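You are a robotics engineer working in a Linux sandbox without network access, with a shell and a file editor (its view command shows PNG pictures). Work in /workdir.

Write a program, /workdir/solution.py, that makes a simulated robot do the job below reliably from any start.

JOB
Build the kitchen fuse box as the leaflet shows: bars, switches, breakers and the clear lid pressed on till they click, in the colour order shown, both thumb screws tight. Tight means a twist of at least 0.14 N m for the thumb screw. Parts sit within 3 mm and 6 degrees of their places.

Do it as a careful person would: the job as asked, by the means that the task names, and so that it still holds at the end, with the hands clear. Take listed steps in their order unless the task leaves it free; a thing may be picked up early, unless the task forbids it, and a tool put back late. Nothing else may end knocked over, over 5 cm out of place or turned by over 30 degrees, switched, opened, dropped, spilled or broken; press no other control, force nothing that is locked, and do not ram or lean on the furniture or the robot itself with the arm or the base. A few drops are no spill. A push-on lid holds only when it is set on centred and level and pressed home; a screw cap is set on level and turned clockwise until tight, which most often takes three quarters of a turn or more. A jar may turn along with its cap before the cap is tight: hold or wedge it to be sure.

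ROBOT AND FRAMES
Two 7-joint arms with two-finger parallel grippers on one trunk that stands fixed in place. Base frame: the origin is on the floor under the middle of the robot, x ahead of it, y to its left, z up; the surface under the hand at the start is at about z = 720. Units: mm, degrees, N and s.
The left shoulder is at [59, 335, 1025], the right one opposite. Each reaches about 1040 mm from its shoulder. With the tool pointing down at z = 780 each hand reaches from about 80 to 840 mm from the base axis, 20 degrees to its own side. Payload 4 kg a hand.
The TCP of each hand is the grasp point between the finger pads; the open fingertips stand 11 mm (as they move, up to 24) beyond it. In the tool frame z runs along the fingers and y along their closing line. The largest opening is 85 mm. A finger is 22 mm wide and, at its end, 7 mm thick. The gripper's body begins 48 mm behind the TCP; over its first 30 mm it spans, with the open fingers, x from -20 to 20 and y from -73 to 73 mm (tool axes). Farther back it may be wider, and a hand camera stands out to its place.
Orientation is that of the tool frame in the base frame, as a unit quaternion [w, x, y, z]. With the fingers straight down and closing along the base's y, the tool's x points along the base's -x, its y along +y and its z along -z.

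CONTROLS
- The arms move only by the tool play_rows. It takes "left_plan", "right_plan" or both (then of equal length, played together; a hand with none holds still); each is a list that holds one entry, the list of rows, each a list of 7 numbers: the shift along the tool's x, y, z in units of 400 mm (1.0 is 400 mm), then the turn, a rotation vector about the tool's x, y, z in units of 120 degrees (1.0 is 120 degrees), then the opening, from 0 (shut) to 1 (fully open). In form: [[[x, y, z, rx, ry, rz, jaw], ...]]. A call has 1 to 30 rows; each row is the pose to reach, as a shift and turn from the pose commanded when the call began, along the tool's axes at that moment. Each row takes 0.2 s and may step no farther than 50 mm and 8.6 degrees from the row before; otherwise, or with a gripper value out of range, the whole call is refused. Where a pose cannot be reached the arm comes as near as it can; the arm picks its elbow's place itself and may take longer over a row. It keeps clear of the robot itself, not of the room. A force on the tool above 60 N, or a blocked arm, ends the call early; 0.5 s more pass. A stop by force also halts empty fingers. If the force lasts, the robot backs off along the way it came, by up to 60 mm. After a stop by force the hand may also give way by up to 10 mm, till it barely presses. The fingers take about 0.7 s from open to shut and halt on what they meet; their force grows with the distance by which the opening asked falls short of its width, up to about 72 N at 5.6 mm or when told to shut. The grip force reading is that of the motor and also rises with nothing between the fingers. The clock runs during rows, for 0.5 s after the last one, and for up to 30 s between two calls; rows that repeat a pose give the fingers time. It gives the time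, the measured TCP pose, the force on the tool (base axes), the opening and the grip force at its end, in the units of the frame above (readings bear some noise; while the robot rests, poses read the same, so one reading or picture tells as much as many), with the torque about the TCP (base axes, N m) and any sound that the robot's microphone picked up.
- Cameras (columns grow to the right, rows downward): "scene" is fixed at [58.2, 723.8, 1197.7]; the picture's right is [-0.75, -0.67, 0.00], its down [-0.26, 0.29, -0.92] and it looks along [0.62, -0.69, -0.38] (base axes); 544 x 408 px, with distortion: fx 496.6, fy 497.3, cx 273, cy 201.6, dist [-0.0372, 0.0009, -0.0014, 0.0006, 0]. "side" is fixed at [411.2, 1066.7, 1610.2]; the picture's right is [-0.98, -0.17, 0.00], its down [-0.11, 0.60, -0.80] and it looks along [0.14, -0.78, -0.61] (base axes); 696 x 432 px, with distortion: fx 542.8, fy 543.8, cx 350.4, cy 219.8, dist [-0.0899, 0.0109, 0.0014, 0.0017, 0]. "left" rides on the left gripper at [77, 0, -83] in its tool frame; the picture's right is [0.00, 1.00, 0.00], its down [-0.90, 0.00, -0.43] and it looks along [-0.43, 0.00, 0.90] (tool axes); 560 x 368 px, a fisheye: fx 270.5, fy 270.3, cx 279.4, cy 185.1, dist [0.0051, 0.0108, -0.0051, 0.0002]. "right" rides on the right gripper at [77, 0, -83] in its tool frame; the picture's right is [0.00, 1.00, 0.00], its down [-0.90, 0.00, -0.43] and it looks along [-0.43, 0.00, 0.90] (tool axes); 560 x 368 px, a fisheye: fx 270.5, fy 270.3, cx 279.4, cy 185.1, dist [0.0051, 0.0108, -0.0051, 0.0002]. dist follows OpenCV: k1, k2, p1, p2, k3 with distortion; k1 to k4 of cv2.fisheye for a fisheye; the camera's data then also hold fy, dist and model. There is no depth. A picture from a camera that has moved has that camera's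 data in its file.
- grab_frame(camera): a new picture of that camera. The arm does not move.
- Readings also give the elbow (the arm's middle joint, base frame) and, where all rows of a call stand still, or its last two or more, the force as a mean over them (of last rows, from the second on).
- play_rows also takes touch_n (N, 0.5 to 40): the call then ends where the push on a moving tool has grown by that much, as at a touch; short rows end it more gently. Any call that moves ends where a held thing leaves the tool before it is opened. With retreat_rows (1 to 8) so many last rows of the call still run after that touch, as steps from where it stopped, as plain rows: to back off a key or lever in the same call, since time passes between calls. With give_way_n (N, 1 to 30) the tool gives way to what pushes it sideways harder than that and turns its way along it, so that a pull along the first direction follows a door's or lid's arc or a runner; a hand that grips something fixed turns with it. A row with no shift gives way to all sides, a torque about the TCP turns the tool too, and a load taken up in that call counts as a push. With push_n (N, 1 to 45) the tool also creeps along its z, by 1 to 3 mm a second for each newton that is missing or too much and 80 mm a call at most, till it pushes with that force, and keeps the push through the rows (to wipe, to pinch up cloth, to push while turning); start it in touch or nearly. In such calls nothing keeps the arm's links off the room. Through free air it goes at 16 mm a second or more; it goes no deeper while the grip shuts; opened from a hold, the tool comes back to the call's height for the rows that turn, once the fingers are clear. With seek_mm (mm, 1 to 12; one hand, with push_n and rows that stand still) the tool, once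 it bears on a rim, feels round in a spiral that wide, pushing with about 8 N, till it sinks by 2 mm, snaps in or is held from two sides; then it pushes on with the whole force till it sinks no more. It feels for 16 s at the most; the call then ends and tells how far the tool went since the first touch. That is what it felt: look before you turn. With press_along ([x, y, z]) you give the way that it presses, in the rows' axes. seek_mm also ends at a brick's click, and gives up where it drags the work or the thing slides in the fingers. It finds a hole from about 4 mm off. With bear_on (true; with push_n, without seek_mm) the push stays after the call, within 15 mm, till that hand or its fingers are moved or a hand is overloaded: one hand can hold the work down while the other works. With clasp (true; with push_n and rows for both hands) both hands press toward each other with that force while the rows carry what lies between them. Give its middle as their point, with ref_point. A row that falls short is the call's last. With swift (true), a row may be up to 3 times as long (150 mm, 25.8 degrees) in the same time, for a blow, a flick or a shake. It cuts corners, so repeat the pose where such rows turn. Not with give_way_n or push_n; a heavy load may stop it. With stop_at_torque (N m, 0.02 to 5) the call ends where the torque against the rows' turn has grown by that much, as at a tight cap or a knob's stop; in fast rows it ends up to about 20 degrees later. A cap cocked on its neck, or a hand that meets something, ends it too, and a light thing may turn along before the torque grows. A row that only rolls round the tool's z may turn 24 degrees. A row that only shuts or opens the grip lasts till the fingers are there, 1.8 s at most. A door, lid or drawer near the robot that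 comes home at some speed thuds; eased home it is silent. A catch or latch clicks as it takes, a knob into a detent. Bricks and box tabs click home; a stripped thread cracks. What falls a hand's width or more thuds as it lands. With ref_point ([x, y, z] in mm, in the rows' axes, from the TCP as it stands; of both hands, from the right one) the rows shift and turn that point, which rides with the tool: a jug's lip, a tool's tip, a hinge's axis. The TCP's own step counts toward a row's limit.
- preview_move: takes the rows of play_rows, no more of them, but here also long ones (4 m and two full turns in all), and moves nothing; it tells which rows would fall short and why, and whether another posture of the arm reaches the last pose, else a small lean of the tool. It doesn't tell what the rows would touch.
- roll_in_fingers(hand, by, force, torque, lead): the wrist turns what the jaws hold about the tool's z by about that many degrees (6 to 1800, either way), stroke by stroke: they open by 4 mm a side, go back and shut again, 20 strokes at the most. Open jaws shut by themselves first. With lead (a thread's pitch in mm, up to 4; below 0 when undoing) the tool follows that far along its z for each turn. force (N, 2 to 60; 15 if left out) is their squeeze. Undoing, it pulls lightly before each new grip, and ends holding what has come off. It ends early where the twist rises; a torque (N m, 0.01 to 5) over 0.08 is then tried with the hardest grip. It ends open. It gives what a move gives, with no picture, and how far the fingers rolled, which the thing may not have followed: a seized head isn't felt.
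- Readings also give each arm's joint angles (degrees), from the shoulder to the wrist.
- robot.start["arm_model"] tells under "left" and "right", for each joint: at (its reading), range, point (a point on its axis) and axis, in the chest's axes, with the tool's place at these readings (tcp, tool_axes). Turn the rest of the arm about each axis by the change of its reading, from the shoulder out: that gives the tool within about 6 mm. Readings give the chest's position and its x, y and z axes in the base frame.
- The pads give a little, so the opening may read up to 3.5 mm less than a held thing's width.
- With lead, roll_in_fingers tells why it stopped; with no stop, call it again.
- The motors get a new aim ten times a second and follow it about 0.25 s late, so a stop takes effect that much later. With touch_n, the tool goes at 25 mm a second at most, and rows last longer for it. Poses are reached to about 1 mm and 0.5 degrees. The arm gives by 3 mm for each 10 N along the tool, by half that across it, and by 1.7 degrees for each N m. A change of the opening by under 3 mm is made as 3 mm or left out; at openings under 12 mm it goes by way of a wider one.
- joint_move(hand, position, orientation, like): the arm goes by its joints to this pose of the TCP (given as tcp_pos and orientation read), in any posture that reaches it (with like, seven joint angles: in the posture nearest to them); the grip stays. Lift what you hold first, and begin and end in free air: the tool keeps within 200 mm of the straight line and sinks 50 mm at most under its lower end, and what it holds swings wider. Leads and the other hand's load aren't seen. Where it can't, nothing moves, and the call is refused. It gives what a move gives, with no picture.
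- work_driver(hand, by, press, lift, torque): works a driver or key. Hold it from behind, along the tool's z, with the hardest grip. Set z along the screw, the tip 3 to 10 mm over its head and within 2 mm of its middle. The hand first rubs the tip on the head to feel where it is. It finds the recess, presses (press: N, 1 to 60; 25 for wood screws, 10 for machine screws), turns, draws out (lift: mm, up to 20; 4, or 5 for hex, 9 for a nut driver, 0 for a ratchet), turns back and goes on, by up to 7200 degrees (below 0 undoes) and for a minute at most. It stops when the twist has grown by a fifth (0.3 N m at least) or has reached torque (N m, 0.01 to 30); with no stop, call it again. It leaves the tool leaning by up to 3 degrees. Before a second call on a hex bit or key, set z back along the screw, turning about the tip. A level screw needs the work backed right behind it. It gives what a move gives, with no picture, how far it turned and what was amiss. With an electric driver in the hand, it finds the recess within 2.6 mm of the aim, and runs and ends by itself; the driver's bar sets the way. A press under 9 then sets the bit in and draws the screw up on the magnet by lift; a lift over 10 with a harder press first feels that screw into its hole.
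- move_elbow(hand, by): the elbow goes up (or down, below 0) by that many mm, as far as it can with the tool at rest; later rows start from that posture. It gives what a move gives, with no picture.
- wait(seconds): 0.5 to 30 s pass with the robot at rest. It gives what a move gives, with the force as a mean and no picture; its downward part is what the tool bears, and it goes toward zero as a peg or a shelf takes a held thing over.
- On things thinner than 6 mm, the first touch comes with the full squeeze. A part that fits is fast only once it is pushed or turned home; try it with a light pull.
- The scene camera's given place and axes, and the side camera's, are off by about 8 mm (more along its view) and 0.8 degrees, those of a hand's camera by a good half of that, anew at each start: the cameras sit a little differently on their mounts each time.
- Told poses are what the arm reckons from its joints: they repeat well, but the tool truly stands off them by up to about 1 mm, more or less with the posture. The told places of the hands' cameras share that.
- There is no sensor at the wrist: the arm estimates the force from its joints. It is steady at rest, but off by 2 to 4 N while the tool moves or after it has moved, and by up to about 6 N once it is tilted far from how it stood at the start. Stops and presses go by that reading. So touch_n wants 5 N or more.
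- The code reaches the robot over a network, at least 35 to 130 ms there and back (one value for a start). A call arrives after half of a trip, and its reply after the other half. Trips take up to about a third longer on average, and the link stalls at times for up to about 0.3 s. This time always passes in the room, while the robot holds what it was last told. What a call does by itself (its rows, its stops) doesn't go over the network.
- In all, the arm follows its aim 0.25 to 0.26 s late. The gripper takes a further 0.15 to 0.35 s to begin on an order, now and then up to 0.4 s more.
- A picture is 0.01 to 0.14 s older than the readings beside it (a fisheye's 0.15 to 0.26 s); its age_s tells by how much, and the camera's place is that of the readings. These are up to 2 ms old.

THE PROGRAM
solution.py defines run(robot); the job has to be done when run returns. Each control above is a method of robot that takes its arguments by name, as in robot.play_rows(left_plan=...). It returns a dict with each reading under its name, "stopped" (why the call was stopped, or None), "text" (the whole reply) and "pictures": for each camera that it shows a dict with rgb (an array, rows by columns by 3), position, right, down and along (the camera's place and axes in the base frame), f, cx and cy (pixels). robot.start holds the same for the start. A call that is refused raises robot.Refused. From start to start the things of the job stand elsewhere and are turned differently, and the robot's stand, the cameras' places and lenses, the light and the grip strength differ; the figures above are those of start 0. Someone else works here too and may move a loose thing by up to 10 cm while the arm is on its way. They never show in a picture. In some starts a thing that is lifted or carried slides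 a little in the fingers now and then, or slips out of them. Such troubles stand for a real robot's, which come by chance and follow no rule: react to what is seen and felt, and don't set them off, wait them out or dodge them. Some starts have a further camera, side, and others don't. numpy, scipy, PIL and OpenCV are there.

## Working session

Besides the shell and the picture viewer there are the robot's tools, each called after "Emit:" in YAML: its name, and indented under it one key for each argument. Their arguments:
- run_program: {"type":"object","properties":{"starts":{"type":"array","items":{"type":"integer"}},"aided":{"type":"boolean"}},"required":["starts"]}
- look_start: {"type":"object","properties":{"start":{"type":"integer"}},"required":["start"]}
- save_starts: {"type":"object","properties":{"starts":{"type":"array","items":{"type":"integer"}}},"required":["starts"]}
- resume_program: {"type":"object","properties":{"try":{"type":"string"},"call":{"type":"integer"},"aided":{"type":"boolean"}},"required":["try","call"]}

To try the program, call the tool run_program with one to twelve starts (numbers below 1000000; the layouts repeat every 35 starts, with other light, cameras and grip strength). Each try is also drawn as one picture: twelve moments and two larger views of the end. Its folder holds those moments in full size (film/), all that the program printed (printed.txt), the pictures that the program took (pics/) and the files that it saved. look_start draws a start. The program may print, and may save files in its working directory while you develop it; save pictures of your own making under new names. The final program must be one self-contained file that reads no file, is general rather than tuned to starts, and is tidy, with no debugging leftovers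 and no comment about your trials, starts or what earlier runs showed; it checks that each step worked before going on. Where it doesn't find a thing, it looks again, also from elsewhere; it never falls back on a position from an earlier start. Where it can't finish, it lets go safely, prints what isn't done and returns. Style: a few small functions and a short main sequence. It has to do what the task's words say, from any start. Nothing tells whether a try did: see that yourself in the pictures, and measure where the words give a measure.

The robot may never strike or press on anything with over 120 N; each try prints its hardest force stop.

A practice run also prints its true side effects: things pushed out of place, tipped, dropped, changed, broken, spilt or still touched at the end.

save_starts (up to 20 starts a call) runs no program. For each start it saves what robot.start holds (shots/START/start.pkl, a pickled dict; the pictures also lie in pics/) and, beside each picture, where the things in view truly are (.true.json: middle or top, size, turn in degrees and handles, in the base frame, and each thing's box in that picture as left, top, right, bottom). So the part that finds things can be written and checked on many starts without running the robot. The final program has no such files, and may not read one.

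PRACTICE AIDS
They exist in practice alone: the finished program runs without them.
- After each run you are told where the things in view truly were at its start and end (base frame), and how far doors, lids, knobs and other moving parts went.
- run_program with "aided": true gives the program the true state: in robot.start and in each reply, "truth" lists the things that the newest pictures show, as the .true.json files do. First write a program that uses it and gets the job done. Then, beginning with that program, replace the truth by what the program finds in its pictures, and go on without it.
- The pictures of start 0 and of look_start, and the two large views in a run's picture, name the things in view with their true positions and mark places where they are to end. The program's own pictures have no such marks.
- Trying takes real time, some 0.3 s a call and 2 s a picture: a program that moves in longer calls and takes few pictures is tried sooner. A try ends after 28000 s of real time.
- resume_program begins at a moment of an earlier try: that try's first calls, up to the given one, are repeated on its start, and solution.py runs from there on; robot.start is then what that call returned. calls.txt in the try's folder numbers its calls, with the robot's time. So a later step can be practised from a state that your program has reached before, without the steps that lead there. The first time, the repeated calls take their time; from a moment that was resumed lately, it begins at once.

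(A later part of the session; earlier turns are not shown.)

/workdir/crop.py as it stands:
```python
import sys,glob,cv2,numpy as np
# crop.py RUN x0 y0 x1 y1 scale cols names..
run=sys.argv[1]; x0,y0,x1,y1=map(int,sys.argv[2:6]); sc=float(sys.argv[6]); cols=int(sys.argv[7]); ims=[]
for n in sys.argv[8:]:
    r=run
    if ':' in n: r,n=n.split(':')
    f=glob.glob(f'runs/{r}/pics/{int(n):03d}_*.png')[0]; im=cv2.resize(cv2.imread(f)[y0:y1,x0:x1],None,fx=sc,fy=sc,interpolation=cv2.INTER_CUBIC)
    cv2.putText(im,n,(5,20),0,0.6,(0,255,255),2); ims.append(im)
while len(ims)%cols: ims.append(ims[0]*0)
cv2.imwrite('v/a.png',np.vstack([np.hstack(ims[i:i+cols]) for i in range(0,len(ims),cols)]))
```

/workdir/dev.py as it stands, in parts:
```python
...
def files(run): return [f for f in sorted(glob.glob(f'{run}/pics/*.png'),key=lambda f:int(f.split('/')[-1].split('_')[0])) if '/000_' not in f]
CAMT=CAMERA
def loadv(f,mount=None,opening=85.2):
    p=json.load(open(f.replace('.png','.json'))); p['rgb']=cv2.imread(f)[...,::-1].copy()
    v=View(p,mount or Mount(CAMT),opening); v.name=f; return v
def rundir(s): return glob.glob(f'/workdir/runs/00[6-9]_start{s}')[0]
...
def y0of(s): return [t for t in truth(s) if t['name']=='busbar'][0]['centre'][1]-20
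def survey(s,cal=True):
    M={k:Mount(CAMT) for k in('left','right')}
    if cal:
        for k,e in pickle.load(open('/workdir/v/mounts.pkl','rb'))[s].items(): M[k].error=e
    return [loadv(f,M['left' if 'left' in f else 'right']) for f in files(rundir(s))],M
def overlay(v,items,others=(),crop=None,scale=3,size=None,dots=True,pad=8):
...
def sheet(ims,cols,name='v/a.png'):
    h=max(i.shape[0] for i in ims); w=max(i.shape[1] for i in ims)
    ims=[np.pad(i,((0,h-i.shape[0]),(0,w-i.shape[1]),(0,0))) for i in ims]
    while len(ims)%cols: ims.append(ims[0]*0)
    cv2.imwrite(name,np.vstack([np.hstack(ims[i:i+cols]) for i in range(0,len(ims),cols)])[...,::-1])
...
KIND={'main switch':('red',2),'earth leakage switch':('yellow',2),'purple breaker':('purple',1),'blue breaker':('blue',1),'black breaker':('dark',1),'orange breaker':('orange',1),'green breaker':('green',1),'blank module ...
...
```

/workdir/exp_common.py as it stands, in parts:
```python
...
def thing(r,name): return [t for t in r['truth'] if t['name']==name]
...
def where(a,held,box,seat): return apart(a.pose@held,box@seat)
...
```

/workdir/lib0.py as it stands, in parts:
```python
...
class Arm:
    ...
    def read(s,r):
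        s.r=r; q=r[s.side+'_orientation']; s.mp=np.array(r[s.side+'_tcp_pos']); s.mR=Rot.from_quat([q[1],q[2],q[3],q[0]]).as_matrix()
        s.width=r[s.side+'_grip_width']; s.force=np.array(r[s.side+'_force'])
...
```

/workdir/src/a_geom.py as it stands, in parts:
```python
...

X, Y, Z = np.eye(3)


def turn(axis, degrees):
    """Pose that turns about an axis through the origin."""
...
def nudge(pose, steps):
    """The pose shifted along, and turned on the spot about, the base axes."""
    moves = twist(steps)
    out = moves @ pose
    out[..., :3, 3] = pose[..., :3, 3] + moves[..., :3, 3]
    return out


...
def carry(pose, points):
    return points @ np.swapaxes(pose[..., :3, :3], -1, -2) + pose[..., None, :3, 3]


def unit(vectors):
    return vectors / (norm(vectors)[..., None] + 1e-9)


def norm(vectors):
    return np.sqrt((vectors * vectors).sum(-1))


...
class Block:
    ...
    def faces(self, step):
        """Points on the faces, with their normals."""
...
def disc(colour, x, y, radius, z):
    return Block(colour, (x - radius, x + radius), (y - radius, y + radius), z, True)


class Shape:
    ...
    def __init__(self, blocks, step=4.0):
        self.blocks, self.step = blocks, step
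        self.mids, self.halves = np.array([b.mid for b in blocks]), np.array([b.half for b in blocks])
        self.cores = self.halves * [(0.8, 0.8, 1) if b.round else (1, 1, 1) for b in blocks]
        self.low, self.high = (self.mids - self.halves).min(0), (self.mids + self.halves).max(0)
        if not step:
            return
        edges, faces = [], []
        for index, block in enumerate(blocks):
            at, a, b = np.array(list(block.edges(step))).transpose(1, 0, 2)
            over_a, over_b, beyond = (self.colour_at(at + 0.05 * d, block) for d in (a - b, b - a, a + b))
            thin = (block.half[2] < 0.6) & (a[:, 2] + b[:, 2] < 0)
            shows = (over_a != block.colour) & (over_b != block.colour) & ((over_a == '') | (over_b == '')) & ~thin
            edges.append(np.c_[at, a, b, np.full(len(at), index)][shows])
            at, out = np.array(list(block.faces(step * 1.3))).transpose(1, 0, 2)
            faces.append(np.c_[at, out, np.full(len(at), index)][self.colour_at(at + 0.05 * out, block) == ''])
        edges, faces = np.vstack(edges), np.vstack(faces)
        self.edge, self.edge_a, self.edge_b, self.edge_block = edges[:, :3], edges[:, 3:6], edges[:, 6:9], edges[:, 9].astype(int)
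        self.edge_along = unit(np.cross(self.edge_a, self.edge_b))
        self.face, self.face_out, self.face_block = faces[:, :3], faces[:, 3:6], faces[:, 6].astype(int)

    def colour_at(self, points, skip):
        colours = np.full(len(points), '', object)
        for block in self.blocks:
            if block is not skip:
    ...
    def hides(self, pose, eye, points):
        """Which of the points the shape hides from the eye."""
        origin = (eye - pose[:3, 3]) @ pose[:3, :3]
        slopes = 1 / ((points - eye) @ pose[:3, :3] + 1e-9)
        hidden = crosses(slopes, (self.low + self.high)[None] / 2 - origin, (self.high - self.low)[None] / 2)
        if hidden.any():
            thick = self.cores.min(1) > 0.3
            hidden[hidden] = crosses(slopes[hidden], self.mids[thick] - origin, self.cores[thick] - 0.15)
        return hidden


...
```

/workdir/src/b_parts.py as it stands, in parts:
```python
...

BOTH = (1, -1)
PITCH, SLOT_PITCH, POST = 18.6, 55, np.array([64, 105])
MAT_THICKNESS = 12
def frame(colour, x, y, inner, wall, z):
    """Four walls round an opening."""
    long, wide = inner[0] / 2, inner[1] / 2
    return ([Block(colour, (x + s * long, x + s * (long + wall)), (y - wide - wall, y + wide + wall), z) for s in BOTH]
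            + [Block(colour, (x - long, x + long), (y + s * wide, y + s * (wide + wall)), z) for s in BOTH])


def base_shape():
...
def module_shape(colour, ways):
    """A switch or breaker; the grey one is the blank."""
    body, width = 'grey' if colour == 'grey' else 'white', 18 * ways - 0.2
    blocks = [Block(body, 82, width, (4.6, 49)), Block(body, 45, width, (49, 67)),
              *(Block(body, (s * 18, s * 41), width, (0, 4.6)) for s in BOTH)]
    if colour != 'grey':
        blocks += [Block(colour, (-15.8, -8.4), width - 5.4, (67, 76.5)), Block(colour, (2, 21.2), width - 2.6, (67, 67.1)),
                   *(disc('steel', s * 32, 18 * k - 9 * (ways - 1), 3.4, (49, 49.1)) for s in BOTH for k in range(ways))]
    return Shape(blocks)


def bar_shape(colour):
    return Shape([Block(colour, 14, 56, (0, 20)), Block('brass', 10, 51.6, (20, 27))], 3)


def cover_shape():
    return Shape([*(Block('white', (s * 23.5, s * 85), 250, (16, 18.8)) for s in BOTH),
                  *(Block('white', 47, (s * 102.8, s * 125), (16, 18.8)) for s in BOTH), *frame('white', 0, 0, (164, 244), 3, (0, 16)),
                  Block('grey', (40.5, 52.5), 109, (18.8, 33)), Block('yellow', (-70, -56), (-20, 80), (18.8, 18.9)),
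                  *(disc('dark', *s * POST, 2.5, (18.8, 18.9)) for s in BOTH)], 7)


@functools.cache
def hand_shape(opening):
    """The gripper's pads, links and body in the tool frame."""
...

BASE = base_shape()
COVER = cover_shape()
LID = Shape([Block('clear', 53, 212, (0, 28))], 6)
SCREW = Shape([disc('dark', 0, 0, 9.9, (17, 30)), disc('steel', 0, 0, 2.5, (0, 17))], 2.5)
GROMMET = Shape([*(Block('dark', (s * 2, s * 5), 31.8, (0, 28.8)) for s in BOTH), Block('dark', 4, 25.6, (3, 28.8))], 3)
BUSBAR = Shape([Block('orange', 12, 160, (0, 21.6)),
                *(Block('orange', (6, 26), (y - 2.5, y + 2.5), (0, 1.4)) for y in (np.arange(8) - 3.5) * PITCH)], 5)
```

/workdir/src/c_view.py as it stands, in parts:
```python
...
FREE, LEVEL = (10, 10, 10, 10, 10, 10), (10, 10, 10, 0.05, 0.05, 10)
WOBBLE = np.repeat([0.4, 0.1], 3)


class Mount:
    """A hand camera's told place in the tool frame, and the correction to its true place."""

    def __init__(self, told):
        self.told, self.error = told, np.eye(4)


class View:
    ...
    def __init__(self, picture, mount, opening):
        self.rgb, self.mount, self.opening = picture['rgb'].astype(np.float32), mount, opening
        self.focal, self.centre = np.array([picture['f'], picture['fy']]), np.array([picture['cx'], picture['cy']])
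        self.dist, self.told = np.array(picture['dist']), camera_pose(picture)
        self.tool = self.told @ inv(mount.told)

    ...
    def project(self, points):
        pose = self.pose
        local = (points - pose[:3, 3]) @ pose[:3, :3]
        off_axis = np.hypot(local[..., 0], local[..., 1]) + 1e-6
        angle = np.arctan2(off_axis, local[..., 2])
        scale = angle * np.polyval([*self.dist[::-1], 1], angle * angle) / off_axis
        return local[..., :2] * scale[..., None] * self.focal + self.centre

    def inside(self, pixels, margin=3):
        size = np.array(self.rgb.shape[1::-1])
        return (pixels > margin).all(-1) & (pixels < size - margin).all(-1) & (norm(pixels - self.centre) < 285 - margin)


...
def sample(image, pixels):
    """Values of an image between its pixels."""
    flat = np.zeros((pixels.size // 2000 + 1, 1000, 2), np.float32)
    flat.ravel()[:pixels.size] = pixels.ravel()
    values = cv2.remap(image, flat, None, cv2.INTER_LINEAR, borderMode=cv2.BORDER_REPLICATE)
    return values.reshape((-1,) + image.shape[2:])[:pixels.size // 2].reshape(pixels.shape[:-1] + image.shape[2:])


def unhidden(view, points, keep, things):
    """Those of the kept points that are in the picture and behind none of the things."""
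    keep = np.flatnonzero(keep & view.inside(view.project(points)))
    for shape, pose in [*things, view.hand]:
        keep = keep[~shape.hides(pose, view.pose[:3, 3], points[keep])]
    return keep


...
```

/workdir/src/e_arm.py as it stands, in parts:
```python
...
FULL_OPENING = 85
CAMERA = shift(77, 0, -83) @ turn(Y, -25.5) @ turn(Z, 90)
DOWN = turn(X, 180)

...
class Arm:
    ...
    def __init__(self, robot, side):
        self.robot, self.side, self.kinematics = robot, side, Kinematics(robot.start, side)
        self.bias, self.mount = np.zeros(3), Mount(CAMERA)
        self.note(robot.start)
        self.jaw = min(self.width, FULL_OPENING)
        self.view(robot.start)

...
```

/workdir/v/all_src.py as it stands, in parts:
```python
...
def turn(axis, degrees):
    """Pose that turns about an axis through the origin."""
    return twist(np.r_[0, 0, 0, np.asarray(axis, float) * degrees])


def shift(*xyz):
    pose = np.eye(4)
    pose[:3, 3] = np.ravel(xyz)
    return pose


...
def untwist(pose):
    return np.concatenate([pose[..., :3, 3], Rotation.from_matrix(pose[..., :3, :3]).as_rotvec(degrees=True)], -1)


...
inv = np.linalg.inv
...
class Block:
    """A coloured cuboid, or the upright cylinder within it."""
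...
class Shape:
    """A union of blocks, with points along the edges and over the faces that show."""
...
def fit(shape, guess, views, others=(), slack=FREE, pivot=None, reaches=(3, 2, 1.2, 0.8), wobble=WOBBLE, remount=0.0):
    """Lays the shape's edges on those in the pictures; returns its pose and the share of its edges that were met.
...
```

View /workdir/v/a.png

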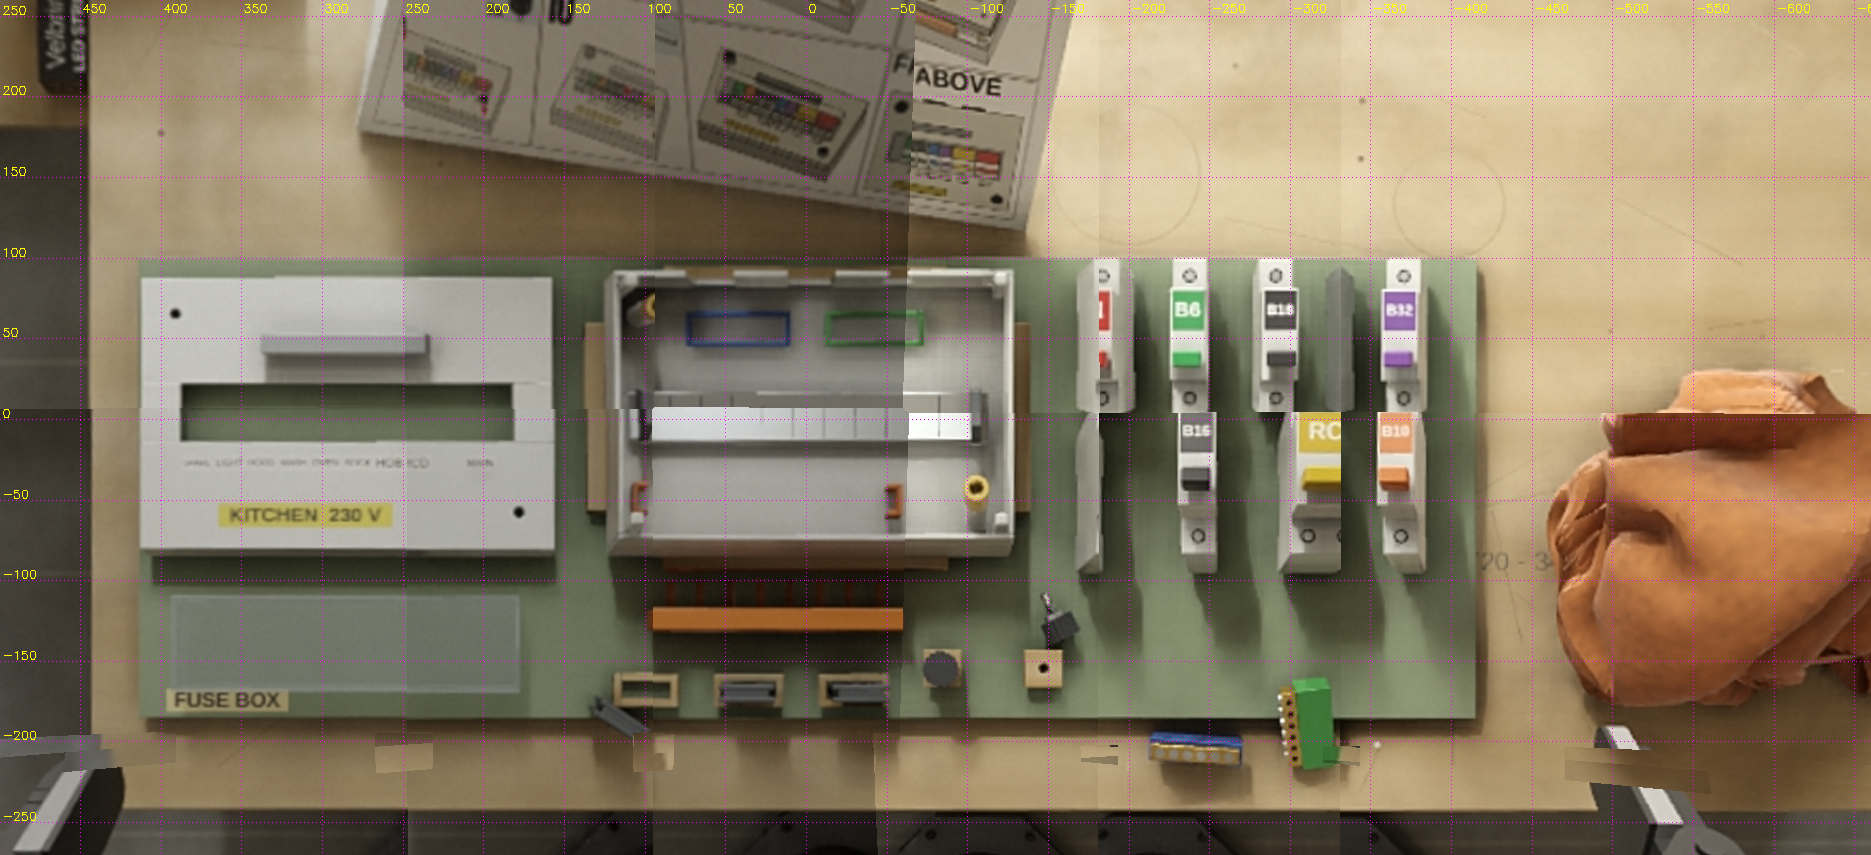

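View /workdir/v/b.png

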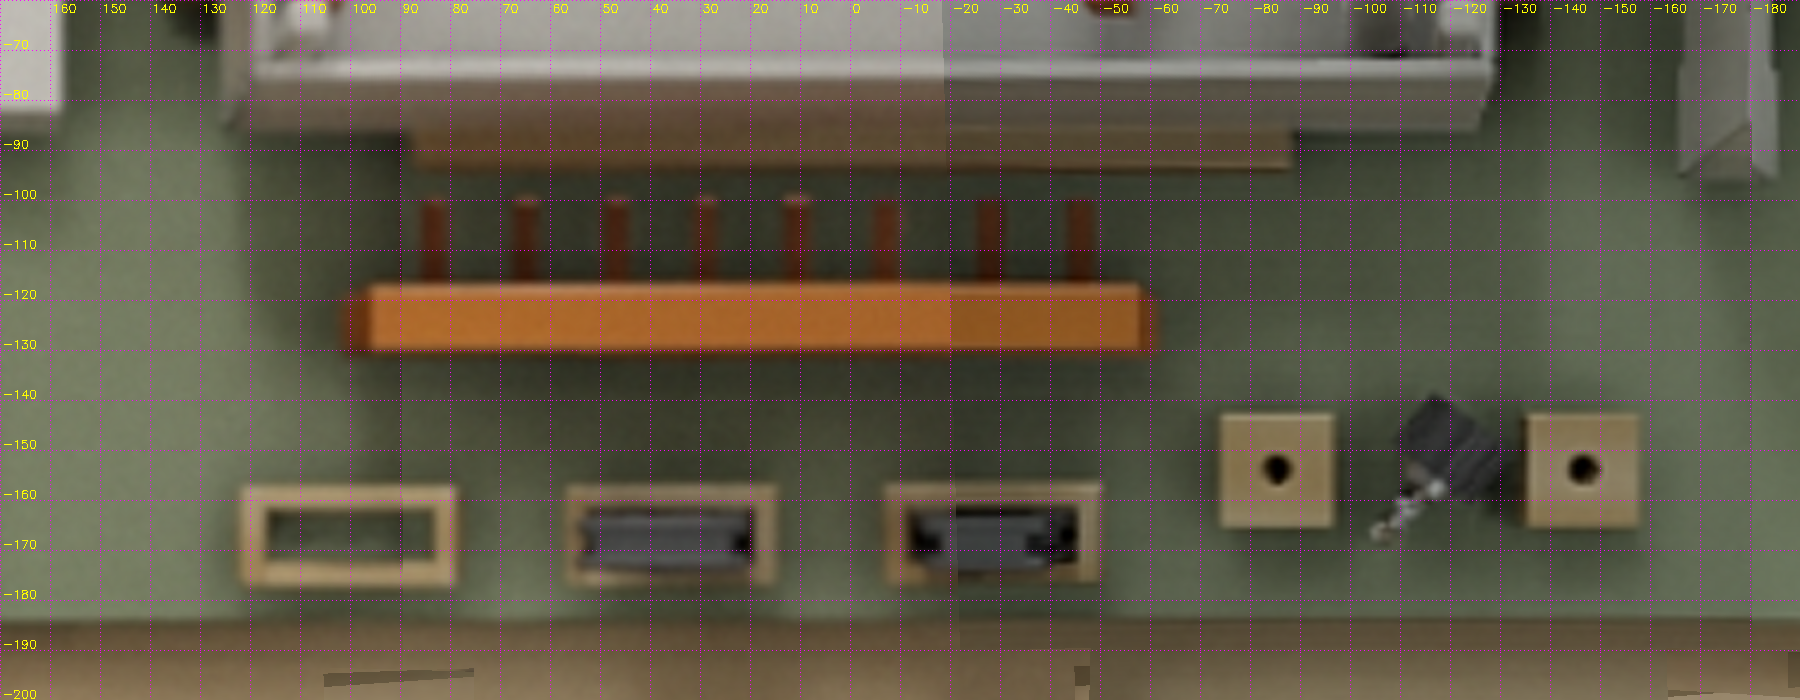

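```bash
cd /workdir; python3 - <<'EOF'
exec(open('/workdir/dev.py').read())
vs,M=survey(1)
st=[loadv(f'{rundir(1)}/pics/000_{k}.png',M[k]) for k in('left','right')]
g=shift(707+152,110+70,720)@turn(Z,-8.2)
res=[]
for H in (280,300,320,340,360):
  for lean in (15,20,25,30,35):
    sh=Shape([Block('white',(0,2),424,(0,H))],12)
    T,q=fit(sh,g@turn(Y,lean),vs+st,slack=(10,10,1,.2,5,5),reaches=(8,5,3,2,1.2,.8)); res.append((q,H,lean,T,sh))
res.sort(key=lambda r:-r[0])
for q,H,l,T,sh in res[:5]: print(round(q,2),H,l,untwist(inv(g)@T))
q,H,l,T,sh=res[0]
ims=[overlay(v,[(sh,T)],crop=(0,0,560,368),scale=1.5) for v in st+[vs[2],vs[5]]]
sheet(ims,2)
EOF
python3 crop.py 013_start1 300 160 380 230 6 3 125 014_start1:86 014_start1:94 >/dev/null; cp v/a.png v/b.png; python3 - <<'EOF'
exec(open('/workdir/dev.py').read())
vs,M=survey(1)
st=[loadv(f'{rundir(1)}/pics/000_{k}.png',M[k]) for k in('left','right')]
sheet([v.rgb.astype(np.uint8) for v in st],2)
EOF
```

```text
0.71 340 35 [-0.3   2.34  2.03 -0.1  29.59 -0.79]
0.71 340 30 [-0.24  2.33  1.91 -0.09 29.51 -0.79]
0.71 360 25 [-0.2   2.33  1.82 -0.09 29.49 -0.79]
0.71 300 25 [-0.2   2.33  1.82 -0.09 29.49 -0.79]
0.71 300 35 [-0.3   2.33  2.05 -0.1  29.59 -0.79]
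```

View /workdir/v/a.png

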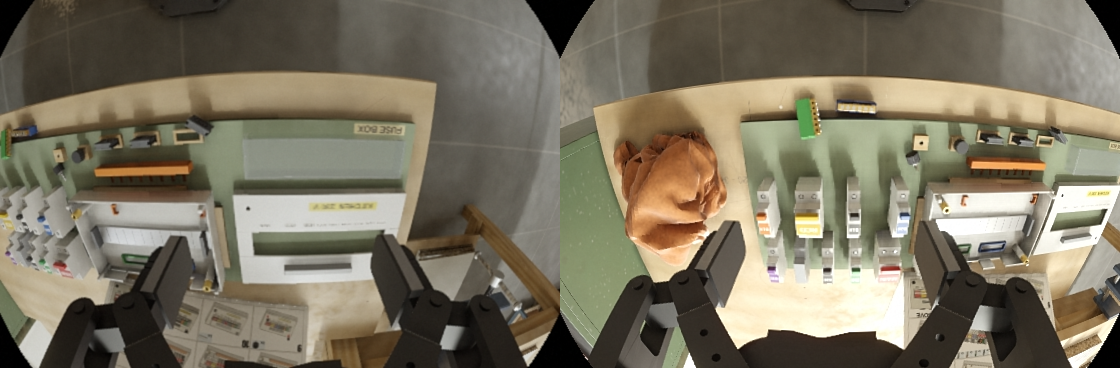

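View /workdir/v/b.png

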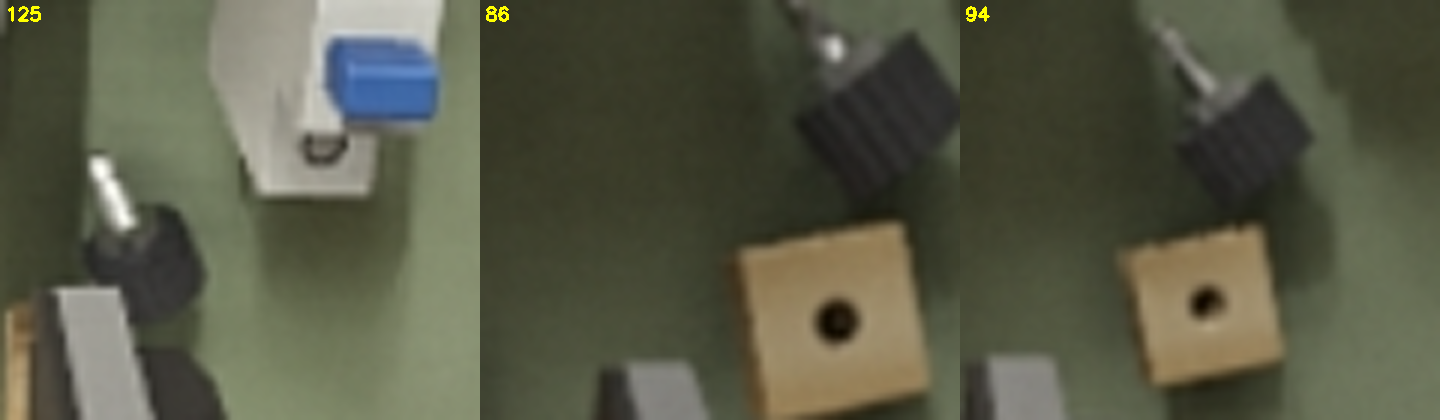

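```bash
cd /workdir; python3 - <<'EOF'
s=open('src/a_geom.py').read()
s=s.replace("""        self.low, self.high = (self.mids - self.halves).min(0), (self.mids + self.halves).max(0)
""","""        self.low, self.high = (self.mids - self.halves).min(0), (self.mids + self.halves).max(0)
        self.centre = (self.low + self.high) / 2
        self.corners = (self.mids[:, None] + self.halves[:, None] * CORNERS).reshape(-1, 3)
""")
s=s.replace("""        self.face, self.face_out, self.face_block = faces[:, :3], faces[:, 3:6], faces[:, 6].astype(int)
""","""        self.face, self.face_out, self.face_block = faces[:, :3], faces[:, 3:6], faces[:, 6].astype(int)
        colours = np.array([b.colour for b in blocks])
        self.edge_colour, self.face_colour = colours[self.edge_block], colours[self.face_block]
        self.pieces = {c: Shape([b for b in blocks if b.colour == c], 0) for c in dict.fromkeys(colours)}
""")
s=s.replace("(self.low + self.high)[None] / 2 - origin","self.centre[None] - origin")
s=s.replace("X, Y, Z = np.eye(3)\n","X, Y, Z = np.eye(3)\nSAME, BOTH = np.eye(4), (1, -1)\nCORNERS = np.array(list(itertools.product(BOTH, repeat=3)))\n")
open('src/a_geom.py','w').write(s)
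s=open('src/b_parts.py').read()
s=s.replace("BOTH = (1, -1)\n","")
s=s.replace("disc('steel', s * 32","disc('mark', s * 32").replace("disc('dark', *s * POST","disc('mark', *s * POST")
s=s.replace("disc('steel', 0, 0, 2.5, (0, 17))]","disc('steel', 0, 0, 5, (14.5, 17)), disc('steel', 0, 0, 2.5, (0, 14.5))]")
s=s.replace("@functools.cache\ndef hand_shape","""def mat_shape():
    \"\"\"The mat with its jig and holders, in the frame of the box.\"\"\"
    blocks = [Block('mat', (-185, 100), 828, (-MAT_THICKNESS, 0))]
    for s in BOTH:
        blocks += [Block('wood', (s * 86, s * 95), 176, (0, 8)), Block('wood', 118, (s * 126, s * 135), (0, 8)),
                   *frame('wood', -154, s * 30 - 115, (6, 6), 8, (0, 12))]
    return Shape(blocks + [wall for y in (-28, 36, 100) for wall in frame('wood', -167, y, (11, 34), 4.2, (0, 6))], 0)


@functools.cache
def hand_shape""")
s=s.replace("BASE = base_shape()\n","""MAT = mat_shape()
LEAFLET = Shape([Block('white', (0, 2), 424, (0, 300))], 14)
CLOTH = Shape([disc('cloth', 0, 0, 100, (0, 60))], 14)
BASE = base_shape()
""")
open('src/b_parts.py','w').write(s)
s=open('src/c_view.py').read()
s=s.replace('''    """A hand camera's told place in the tool frame, and the correction to its true place."""

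    def __init__(self, told):
        self.told, self.error = told, np.eye(4)
''','''    """The correction from a hand camera's told place to its true one, and the colour that it shows for white."""

    def __init__(self):
        self.error, self.white = SAME, np.array([142, 136, 127])
''')
s=s.replace("self.tool = self.told @ inv(mount.told)","self.tool = self.told @ inv(CAMERA)")
s=s.replace("WOBBLE = np.repeat([0.4, 0.1], 3)\n","WOBBLE, STEADY = np.repeat([0.4, 0.1], 3), np.repeat([0.02, 0.005], 3)\nCAMERA = shift(77, 0, -83) @ turn(Y, -25.5) @ turn(Z, 90)\n")
s=s.replace("    keep = np.flatnonzero(keep & view.inside(view.project(points)))\n","    keep = np.flatnonzero(keep)\n    keep = keep[view.inside(view.project(points[keep]))]\n")
s=s.replace('''    def inside(self''','''    def tones(self, points):
        """Red against green, blue against green and lightness, as logarithms, where the points fall."""
        return np.log((sample(self.rgb, self.project(points)) + 4) / (self.mount.white + 4)) @ TONES

    def inside(self''')
s=s.replace("CAMERA = shift(77","TONES = np.array([[1, 0, 1 / 3], [-1, -1, 1 / 3], [0, 1, 1 / 3]])\nCAMERA = shift(77")
open('src/c_view.py','w').write(s)
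s=open('src/e_arm.py').read()
s=s.replace("CAMERA = shift(77, 0, -83) @ turn(Y, -25.5) @ turn(Z, 90)\n","").replace("Mount(CAMERA)","Mount()")
open('src/e_arm.py','w').write(s)
s=open('dev.py').read()
s=s.replace("Mount(CAMT)","Mount()").replace("CAMT=CAMERA\n","")
open('dev.py','w').write(s)
EOF
cat > src/f_bench.py <<'EOF'


# ---------------------------------------------------------------- the bench and what is on it

TABLE = 720
AREA_LOW, AREA_SIZE = np.array([400, -800]), (700, 1600)


class Thing:
    """Something on the bench. twins counts the turns about its z after which it is the same; ups are the sides it may have on top."""

    def __init__(self, name, shape, twins=1, ups=(Z,)):
        self.name, self.shape, self.ups, self.pose = name, shape, ups, None
        self.twins = turn(Z, 0)[None] if twins == 1 else np.array([turn(Z, k * 360 / twins) for k in range(twins)])

    def place(self, pose):
        self.pose = pose
        self.relief = None if pose is None else relief(self.shape, pose)

    @property
    def middle(self):
        return carry(self.pose, self.shape.centre[None])[0]

    def resting(self, up):
        """Its pose with that side on top, lying on the origin."""
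        axis = np.cross(up, Z)
        pose = turn(unit(axis) if axis.any() else X, np.degrees(np.arccos(up[2]))) @ shift(-self.shape.centre)
        return shift(0, 0, -carry(pose, self.shape.corners)[:, 2].min()) @ pose


def relief(shape, pose):
    """The cells of the height map that a shape covers, and its height over each."""
    corners = carry(pose, shape.corners)[:, :2] - AREA_LOW
    low, high = (np.clip(c, 0, AREA_SIZE).astype(int) for c in (corners.min(0), corners.max(0) + 2))
    tops, slopes = np.zeros(high - low, np.float32), 1 / (pose[2, :3] + 1e-9)
    for block, own in zip(shape.blocks, corners.reshape(-1, 8, 2)):
        first, last = (np.clip(c, low, high).astype(int) for c in (own.min(0), own.max(0) + 2))
        cells = np.stack(np.mgrid[first[0]:last[0], first[1]:last[1]], -1) + AREA_LOW
        local = (cells - pose[:2, 3]) @ pose[:2, :3] - pose[2, 3] * pose[2, :3] - block.mid
        reach = (block.half + 0.3) * np.abs(slopes)
        enter, leave = (-local * slopes - reach).max(-1), (-local * slopes + reach).min(-1)
        met = (enter < leave) & ((norm(local[..., :2]) < block.half[0]) | (not block.round) | (abs(pose[2, 2]) < 0.99))
        patch = tops[tuple(map(slice, first - low, last - low))]
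        np.maximum(patch, leave * met, out=patch)
    return tuple(map(slice, low, high)), tops


def height_map(things, margin=0):
    """How high the things stand over each square millimetre, widened by a margin."""
    heights = np.full(AREA_SIZE, TABLE, np.float32)
    for cells, tops in (thing.relief for thing in things):
        np.maximum(heights[cells], tops, out=heights[cells])
    return cv2.dilate(heights, cv2.getStructuringElement(cv2.MORPH_ELLIPSE, (2 * margin + 1,) * 2))


def height_at(heights, points):
    cells = np.clip(points[..., :2] - AREA_LOW + 0.5, 0, np.array(AREA_SIZE) - 1).astype(int)
    return heights[cells[..., 0], cells[..., 1]]


def solids(things):
    return [(thing.shape, thing.pose) for thing in things]


# ---------------------------------------------------------------- finding things by colour and outline

HUES = {'red': (-4, 0.3), 'cloth': (-46, 0.42), 'orange': (-50, 0.4), 'brass': (-72, 0.38), 'yellow': (-84, 0.38),
        'green': (-141, 0.3), 'blue': (122, 0.18), 'purple': (61, 0.2)}
SHADES = {'white': (-0.65, 9), 'grey': (-0.95, 0.2), 'steel': (-1.2, 9), 'dark': (-9, -0.25)}
CELL, LEVELS = 3, TABLE + 7 + 12 * np.arange(8)
SEARCH_STEPS = np.r_[np.zeros((1, 6)), np.eye(6), -np.eye(6)]


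def likeness(colour, tones):
    """How like the colour the tones are, from -1 to 1."""
    red, blue, light = np.moveaxis(tones, -1, 0)
    depth = np.hypot(red, blue)
    if colour == 'clear':
        return np.clip(blue * 12 + 1.6, -1, 1)
    if colour in HUES:
        hue, least = HUES[colour]
        off = (np.degrees(np.arctan2(blue, red)) - hue + 180) % 360 - 180
        return 2 / (1 + (off / 18) ** 4) / (1 + (least / (depth + 1e-3)) ** 6) - 1
    low, high = SHADES[colour]
    neutral = 1 / (1 + (depth / (0.105 + 0.08 * np.maximum(-0.7 - light, 0))) ** 6)
    return 2 * neutral * np.clip(np.minimum(light - low, high - light) * 4 + 0.5, 0, 1) - 1


def probes(shape, pose, eye):
    """For each colour: points that should show it, with weights above zero, and points beside them that should not."""
    eye, groups = carry(inv(pose), eye[None])[0], []
    facing = (unit(eye - shape.face) * shape.face_out).sum(1) * ~shape.hides(SAME, eye, shape.face)
    outward = unit(shape.edge_a + shape.edge_b) * shape.step
    edge_seen = ~shape.hides(SAME, eye, shape.edge)
    for colour, piece in shape.pieces.items():
        inside = np.flatnonzero((shape.face_colour == colour) & (facing > 0.25))
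        beside = np.flatnonzero((shape.edge_colour == colour) & edge_seen)
        beside = beside[~piece.hides(SAME, eye, 2 * shape.edge[beside] + 0.8 * outward[beside] - eye)]
        if colour != 'mark' and len(inside) and len(beside):
            share = facing[inside].sum() ** 0.3
            inside, beside = inside[::len(inside) // 50 + 1], beside[::len(beside) // 50 + 1]
            weights = np.r_[facing[inside] / facing[inside].sum(), np.full(len(beside), -1 / len(beside))]
            groups.append((colour, np.r_[shape.face[inside], (shape.edge + outward)[beside]], weights * share))
    total = sum(np.abs(weights).sum() for _, _, weights in groups)
    return [(colour, points, weights / total) for colour, points, weights in groups]


class Scan:
    """The bench from above: at several heights, what the picture most nearly overhead shows at each spot."""

    def __init__(self, views, low=(430, -750), high=(1000, 650)):
        self.views = views
        self.points = np.stack(np.meshgrid(LEVELS, *map(np.arange, low, high, (CELL, CELL)), indexing='ij'), -1)[..., [1, 2, 0]]
        points = self.points.reshape(-1, 3).astype(np.float32)
        tones, best = np.full(points.shape, np.nan, np.float32), np.full(len(points), 0.6)
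        for view in views:
            steep = unit(view.pose[:3, 3].astype(np.float32) - points)[:, 2]
            seen = unhidden(view, points, steep > best, [])
            tones[seen], best[seen] = view.tones(points[seen]), steep[seen]
        self.tones = tones.reshape(self.points.shape)

    def guesses(self, thing, taken, count):
        """The resting poses whose top view fits best, outside the cells that are taken."""
        pad, (rows, columns) = int(norm(thing.shape.high - thing.shape.low) / CELL), taken.shape
        layers = {colour: np.pad(np.where(taken, -1, np.nan_to_num(likeness(colour, self.tones))), ((0,), (pad,), (pad,))).astype(np.float32)
                  for colour in thing.shape.pieces if colour != 'mark'}
        found = []
        for rest in map(thing.resting, thing.ups):
            groups, best, best_yaw = probes(thing.shape, rest, 900 * Z), np.full(taken.shape, -1.0), np.zeros(taken.shape)
            for yaw in range(0, 360, 12):
                score = np.zeros(taken.shape, np.float32)
                for colour, points, weights in groups:
                    cells = np.round(carry(turn(Z, yaw) @ rest, points) / (CELL, CELL, 12)).astype(int) + (pad, pad, 0)
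                    for (i, j, k), weight in zip(cells, weights):
                        cv2.scaleAdd(layers[colour][min(max(k, 0), len(LEVELS) - 1), i:i + rows, j:j + columns], weight, score, score)
                best_yaw[score > best], best = yaw, np.maximum(best, score)
            for cell in map(tuple, np.argwhere((best == cv2.dilate(best, np.ones((5, 5)))) & (best > 0.2))):
                found.append((best[cell], shift(self.points[0][cell]) @ turn(Z, best_yaw[cell]) @ rest))
        return [pose for _, pose in sorted(found, key=lambda guess: -guess[0])[:count]]


def colour_judge(shape, pose, views, others):
    """A function that tells, for poses near this one, how well the colours in the pictures fit them."""
    tests = []
    for view in views:
        for colour, points, weights in probes(shape, pose, view.pose[:3, 3]):
            seen = unhidden(view, carry(pose, points), weights != 0, others)
            tests.append((view, colour, points[seen], weights[seen]))
    total = sum(np.abs(weights).sum() for *_, weights in tests) + 0.1
    return lambda poses: sum(likeness(colour, view.tones(carry(poses, points))) @ weights for view, colour, points, weights in tests) / total


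def settle(shape, pose, views, others, freedom=np.ones(6)):
    """Shifts and turns a guess about its middle until the colours fit no better."""
    scale = freedom * np.repeat([1, 100 / norm(shape.high - shape.low)], 3)
    for size in (5, 2.5, 1.2):
        judge = colour_judge(shape, pose, views, others)
        for _ in range(8):
            middle = pose @ shift(shape.centre)
            gains = judge(nudge(middle, SEARCH_STEPS * scale * size) @ shift(-shape.centre))
            steps = np.r_[SEARCH_STEPS[[0, gains.argmax()]], [unit(np.maximum(gains - gains[0], 0) @ SEARCH_STEPS) * k for k in (0.7, 1.4)]]
            poses = nudge(middle, steps * scale * size) @ shift(-shape.centre)
            best = judge(poses).argmax()
            pose = poses[best]
            if best == 0:
                break
    return pose


def nearest_views(views, point, count=5):
    """The pictures that show a spot from closest by."""
    clear = [view for view in views if len(unhidden(view, point[None], [True], []))]
    return sorted(clear, key=lambda view: norm(view.pose[:3, 3] - point) / unit(view.pose[:3, 3] - point)[2])[:count]


def refine(thing, guess, views, others):
    """The pose near a guess that fits colours and edges best, and a mark from 0 to 1 for that fit."""
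    shape, views = thing.shape, nearest_views(views, carry(guess, thing.shape.centre[None])[0])
    if not views:
        return guess, 0.0
    pose = settle(shape, guess, views, others)
    pose, support = fit(shape, pose, views, others, pivot=pose @ shift(shape.centre))
    return pose, float(np.sqrt(support * max(colour_judge(shape, pose, views, others)(pose), 0)))
EOF
cat > t11.py <<'EOF'
exec(open('/workdir/dev.py').read())
SIX=(Z,-Z,X,-X,Y,-Y)
def kit():
    K=[Thing('leaflet',LEAFLET,1,(unit(np.array([-.5,0,.866])),)),Thing('cloth',CLOTH),Thing('cover',COVER),Thing('busbar',BUSBAR,1,SIX)]
    K+=[Thing(n,module_shape(*KIND[n]),1,(Z,Y,-Y,X,-X)) for n in list(KIND)[:7]+['black breaker']]
    K+=[Thing(c+' bar',bar_shape(c),2,(Z,-Z,X,Y)) for c in('blue','green')]+[Thing('blank',module_shape('grey',1),2,(Z,-Z,X,Y))]
    K+=[Thing('grommet',GROMMET,2,(Z,X,Y)) for k in range(3)]+[Thing('screw',SCREW,24,(Z,-Z,X)) for k in range(2)]+[Thing('lid',LID,2)]
    return K
def white(vs,box):
    for m in {v.mount for v in vs}:
        P=carry(box,BASE.face); c=[sample(v.rgb,v.project(P[unhidden(v,P,(BASE.face_colour=='white')&((unit(v.pose[:3,3]-P)*BASE.face_out).sum(1)>.5),[(BASE,box)])])) for v in vs if v.mount is m]
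        m.white=np.median(np.vstack(c),0)
if __name__=='__main__':
  for s in map(int,sys.argv[1:]):
    vs,M=survey(s); y0=y0of(s); box,q=fit(BASE,shift(707,y0,732),vs); white(vs,box)
    known=[Thing('mat',MAT),Thing('base',BASE)]
    for k in known: k.place(box)
    t=time.time(); scan=Scan(vs); print('scan',time.time()-t)
    for th in kit():
        t=time.time(); taken=height_at(height_map(known[1:],2),scan.points[0])>TABLE
        G=scan.guesses(th,taken,8); t1=time.time()
        R=[refine(th,g,vs,solids(known[1:])) for g in G]
        b=int(np.argmax([r[1] for r in R])); th.place(R[b][0]); known.append(th)
        print('%-20s'%th.name,th.middle.round(),'up',th.pose[2,:3],b,np.array([r[1] for r in R]),'%.1f %.1f'%(t1-t,time.time()-t1))
    ims=[overlay(v,solids(known[2:]),crop=(0,0,560,368),scale=1.7) for v in (vs[1],vs[2],vs[8],vs[9])]; sheet(ims,2)
EOF
python3 t11.py 3
```

```text
scan 2.054446220397949
leaflet              [615. 143. 859.] up [-0.51 -0.01  0.86] 0 [0.39 0.   0.   0.34 0.   0.   0.   0.  ] 0.1 0.1
cloth                [ 636. -587.  759.] up [-0.06  0.06  1.  ] 0 [0.35 0.29 0.31 0.26 0.23 0.32 0.29 0.21] 0.2 0.5
cover                [707. 243. 749.] up [-0.01 -0.    1.  ] 0 [0.69 0.18 0.15 0.2  0.21 0.15 0.2  0.2 ] 0.3 1.6
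busbar               [573. -97. 810.] up [0.01 1.   0.02] 1 [0.15 0.17 0.13 0.08 0.1  0.15 0.09 0.07] 0.5 0.6
main switch          [ 642. -361.  750.] up [ 0. -1. -0.] 3 [0.31 0.38 0.31 0.68 0.68 0.17 0.66 0.2 ] 0.6 1.0
earth leakage switch [ 503. -421.  735.] up [ 0.11 -0.97 -0.2 ] 1 [0.29 0.35 0.3  0.2  0.2  0.2  0.13 0.29] 0.6 0.9
purple breaker       [ 755. -415.  770.] up [0.01 0.   1.  ] 0 [0.74 0.23 0.26 0.32 0.36 0.28 0.3  0.34] 0.6 1.0
blue breaker         [ 657. -285.  767.] up [ 1.    0.   -0.04] 2 [0.24 0.32 0.36 0.3  0.3  0.34 0.25 0.24] 0.6 1.0
black breaker        [ 755. -324.  771.] up [0.   0.01 1.  ] 0 [0.65 0.15 0.25 0.25 0.28 0.37 0.13 0.37] 0.6 0.9
orange breaker       [ 653. -414.  770.] up [-0.  0.  1.] 1 [0.23 0.66 0.21 0.27 0.51 0.2  0.12 0.1 ] 0.7 1.1
green breaker        [ 755. -280.  771.] up [ 0. -0.  1.] 0 [0.64 0.21 0.27 0.3  0.37 0.31 0.2  0.19] 0.6 1.0
black breaker        [ 658. -223.  757.] up [-1.   -0.03  0.03] 3 [0.15 0.25 0.13 0.26 0.17 0.26 0.16 0.21] 0.6 0.9
blue bar             [ 540. -256.  739.] up [ 1.    0.   -0.05] 0 [0.6  0.48 0.24 0.19 0.23 0.31 0.13 0.22] 0.5 0.9
green bar            [ 539. -344.  740.] up [ 1.   -0.    0.05] 4 [0.54 0.32 0.31 0.23 0.6  0.45 0.22 0.31] 0.5 1.2
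blank                [ 755. -216.  766.] up [ 0.03 -0.02  1.  ] 5 [0.3  0.31 0.2  0.29 0.23 0.32 0.31 0.17] 0.4 0.8
grommet              [493.  65. 724.] up [ 1.   -0.    0.01] 0 [0.67 0.38 0.38 0.41 0.42 0.35 0.21 0.31] 0.2 0.7
grommet              [493.  64. 726.] up [-0.91  0.4   0.07] 0 [0.5  0.35 0.21 0.31 0.19 0.13 0.19 0.1 ] 0.2 0.7
grommet              [ 559. -167.  739.] up [0.08 0.07 0.99] 0 [0.35 0.21 0.31 0.19 0.13 0.19 0.1  0.19] 0.2 0.6
screw                [ 836. -110.  730.] up [ 0.99 -0.15 -0.03] 1 [0.37 0.52 0.32 0.19 0.33 0.08 0.12 0.16] 0.3 0.9
screw                [540. -71. 757.] up [ 0.17  0.17 -0.97] 6 [0.32 0.19 0.33 0.08 0.12 0.16 0.33 0.15] 0.4 1.0
lid                  [441.   6. 741.] up [-0.33 -0.    0.94] 5 [0.41 0.57 0.42 0.4  0.58 0.65 0.34 0.34] 0.1 0.8
```

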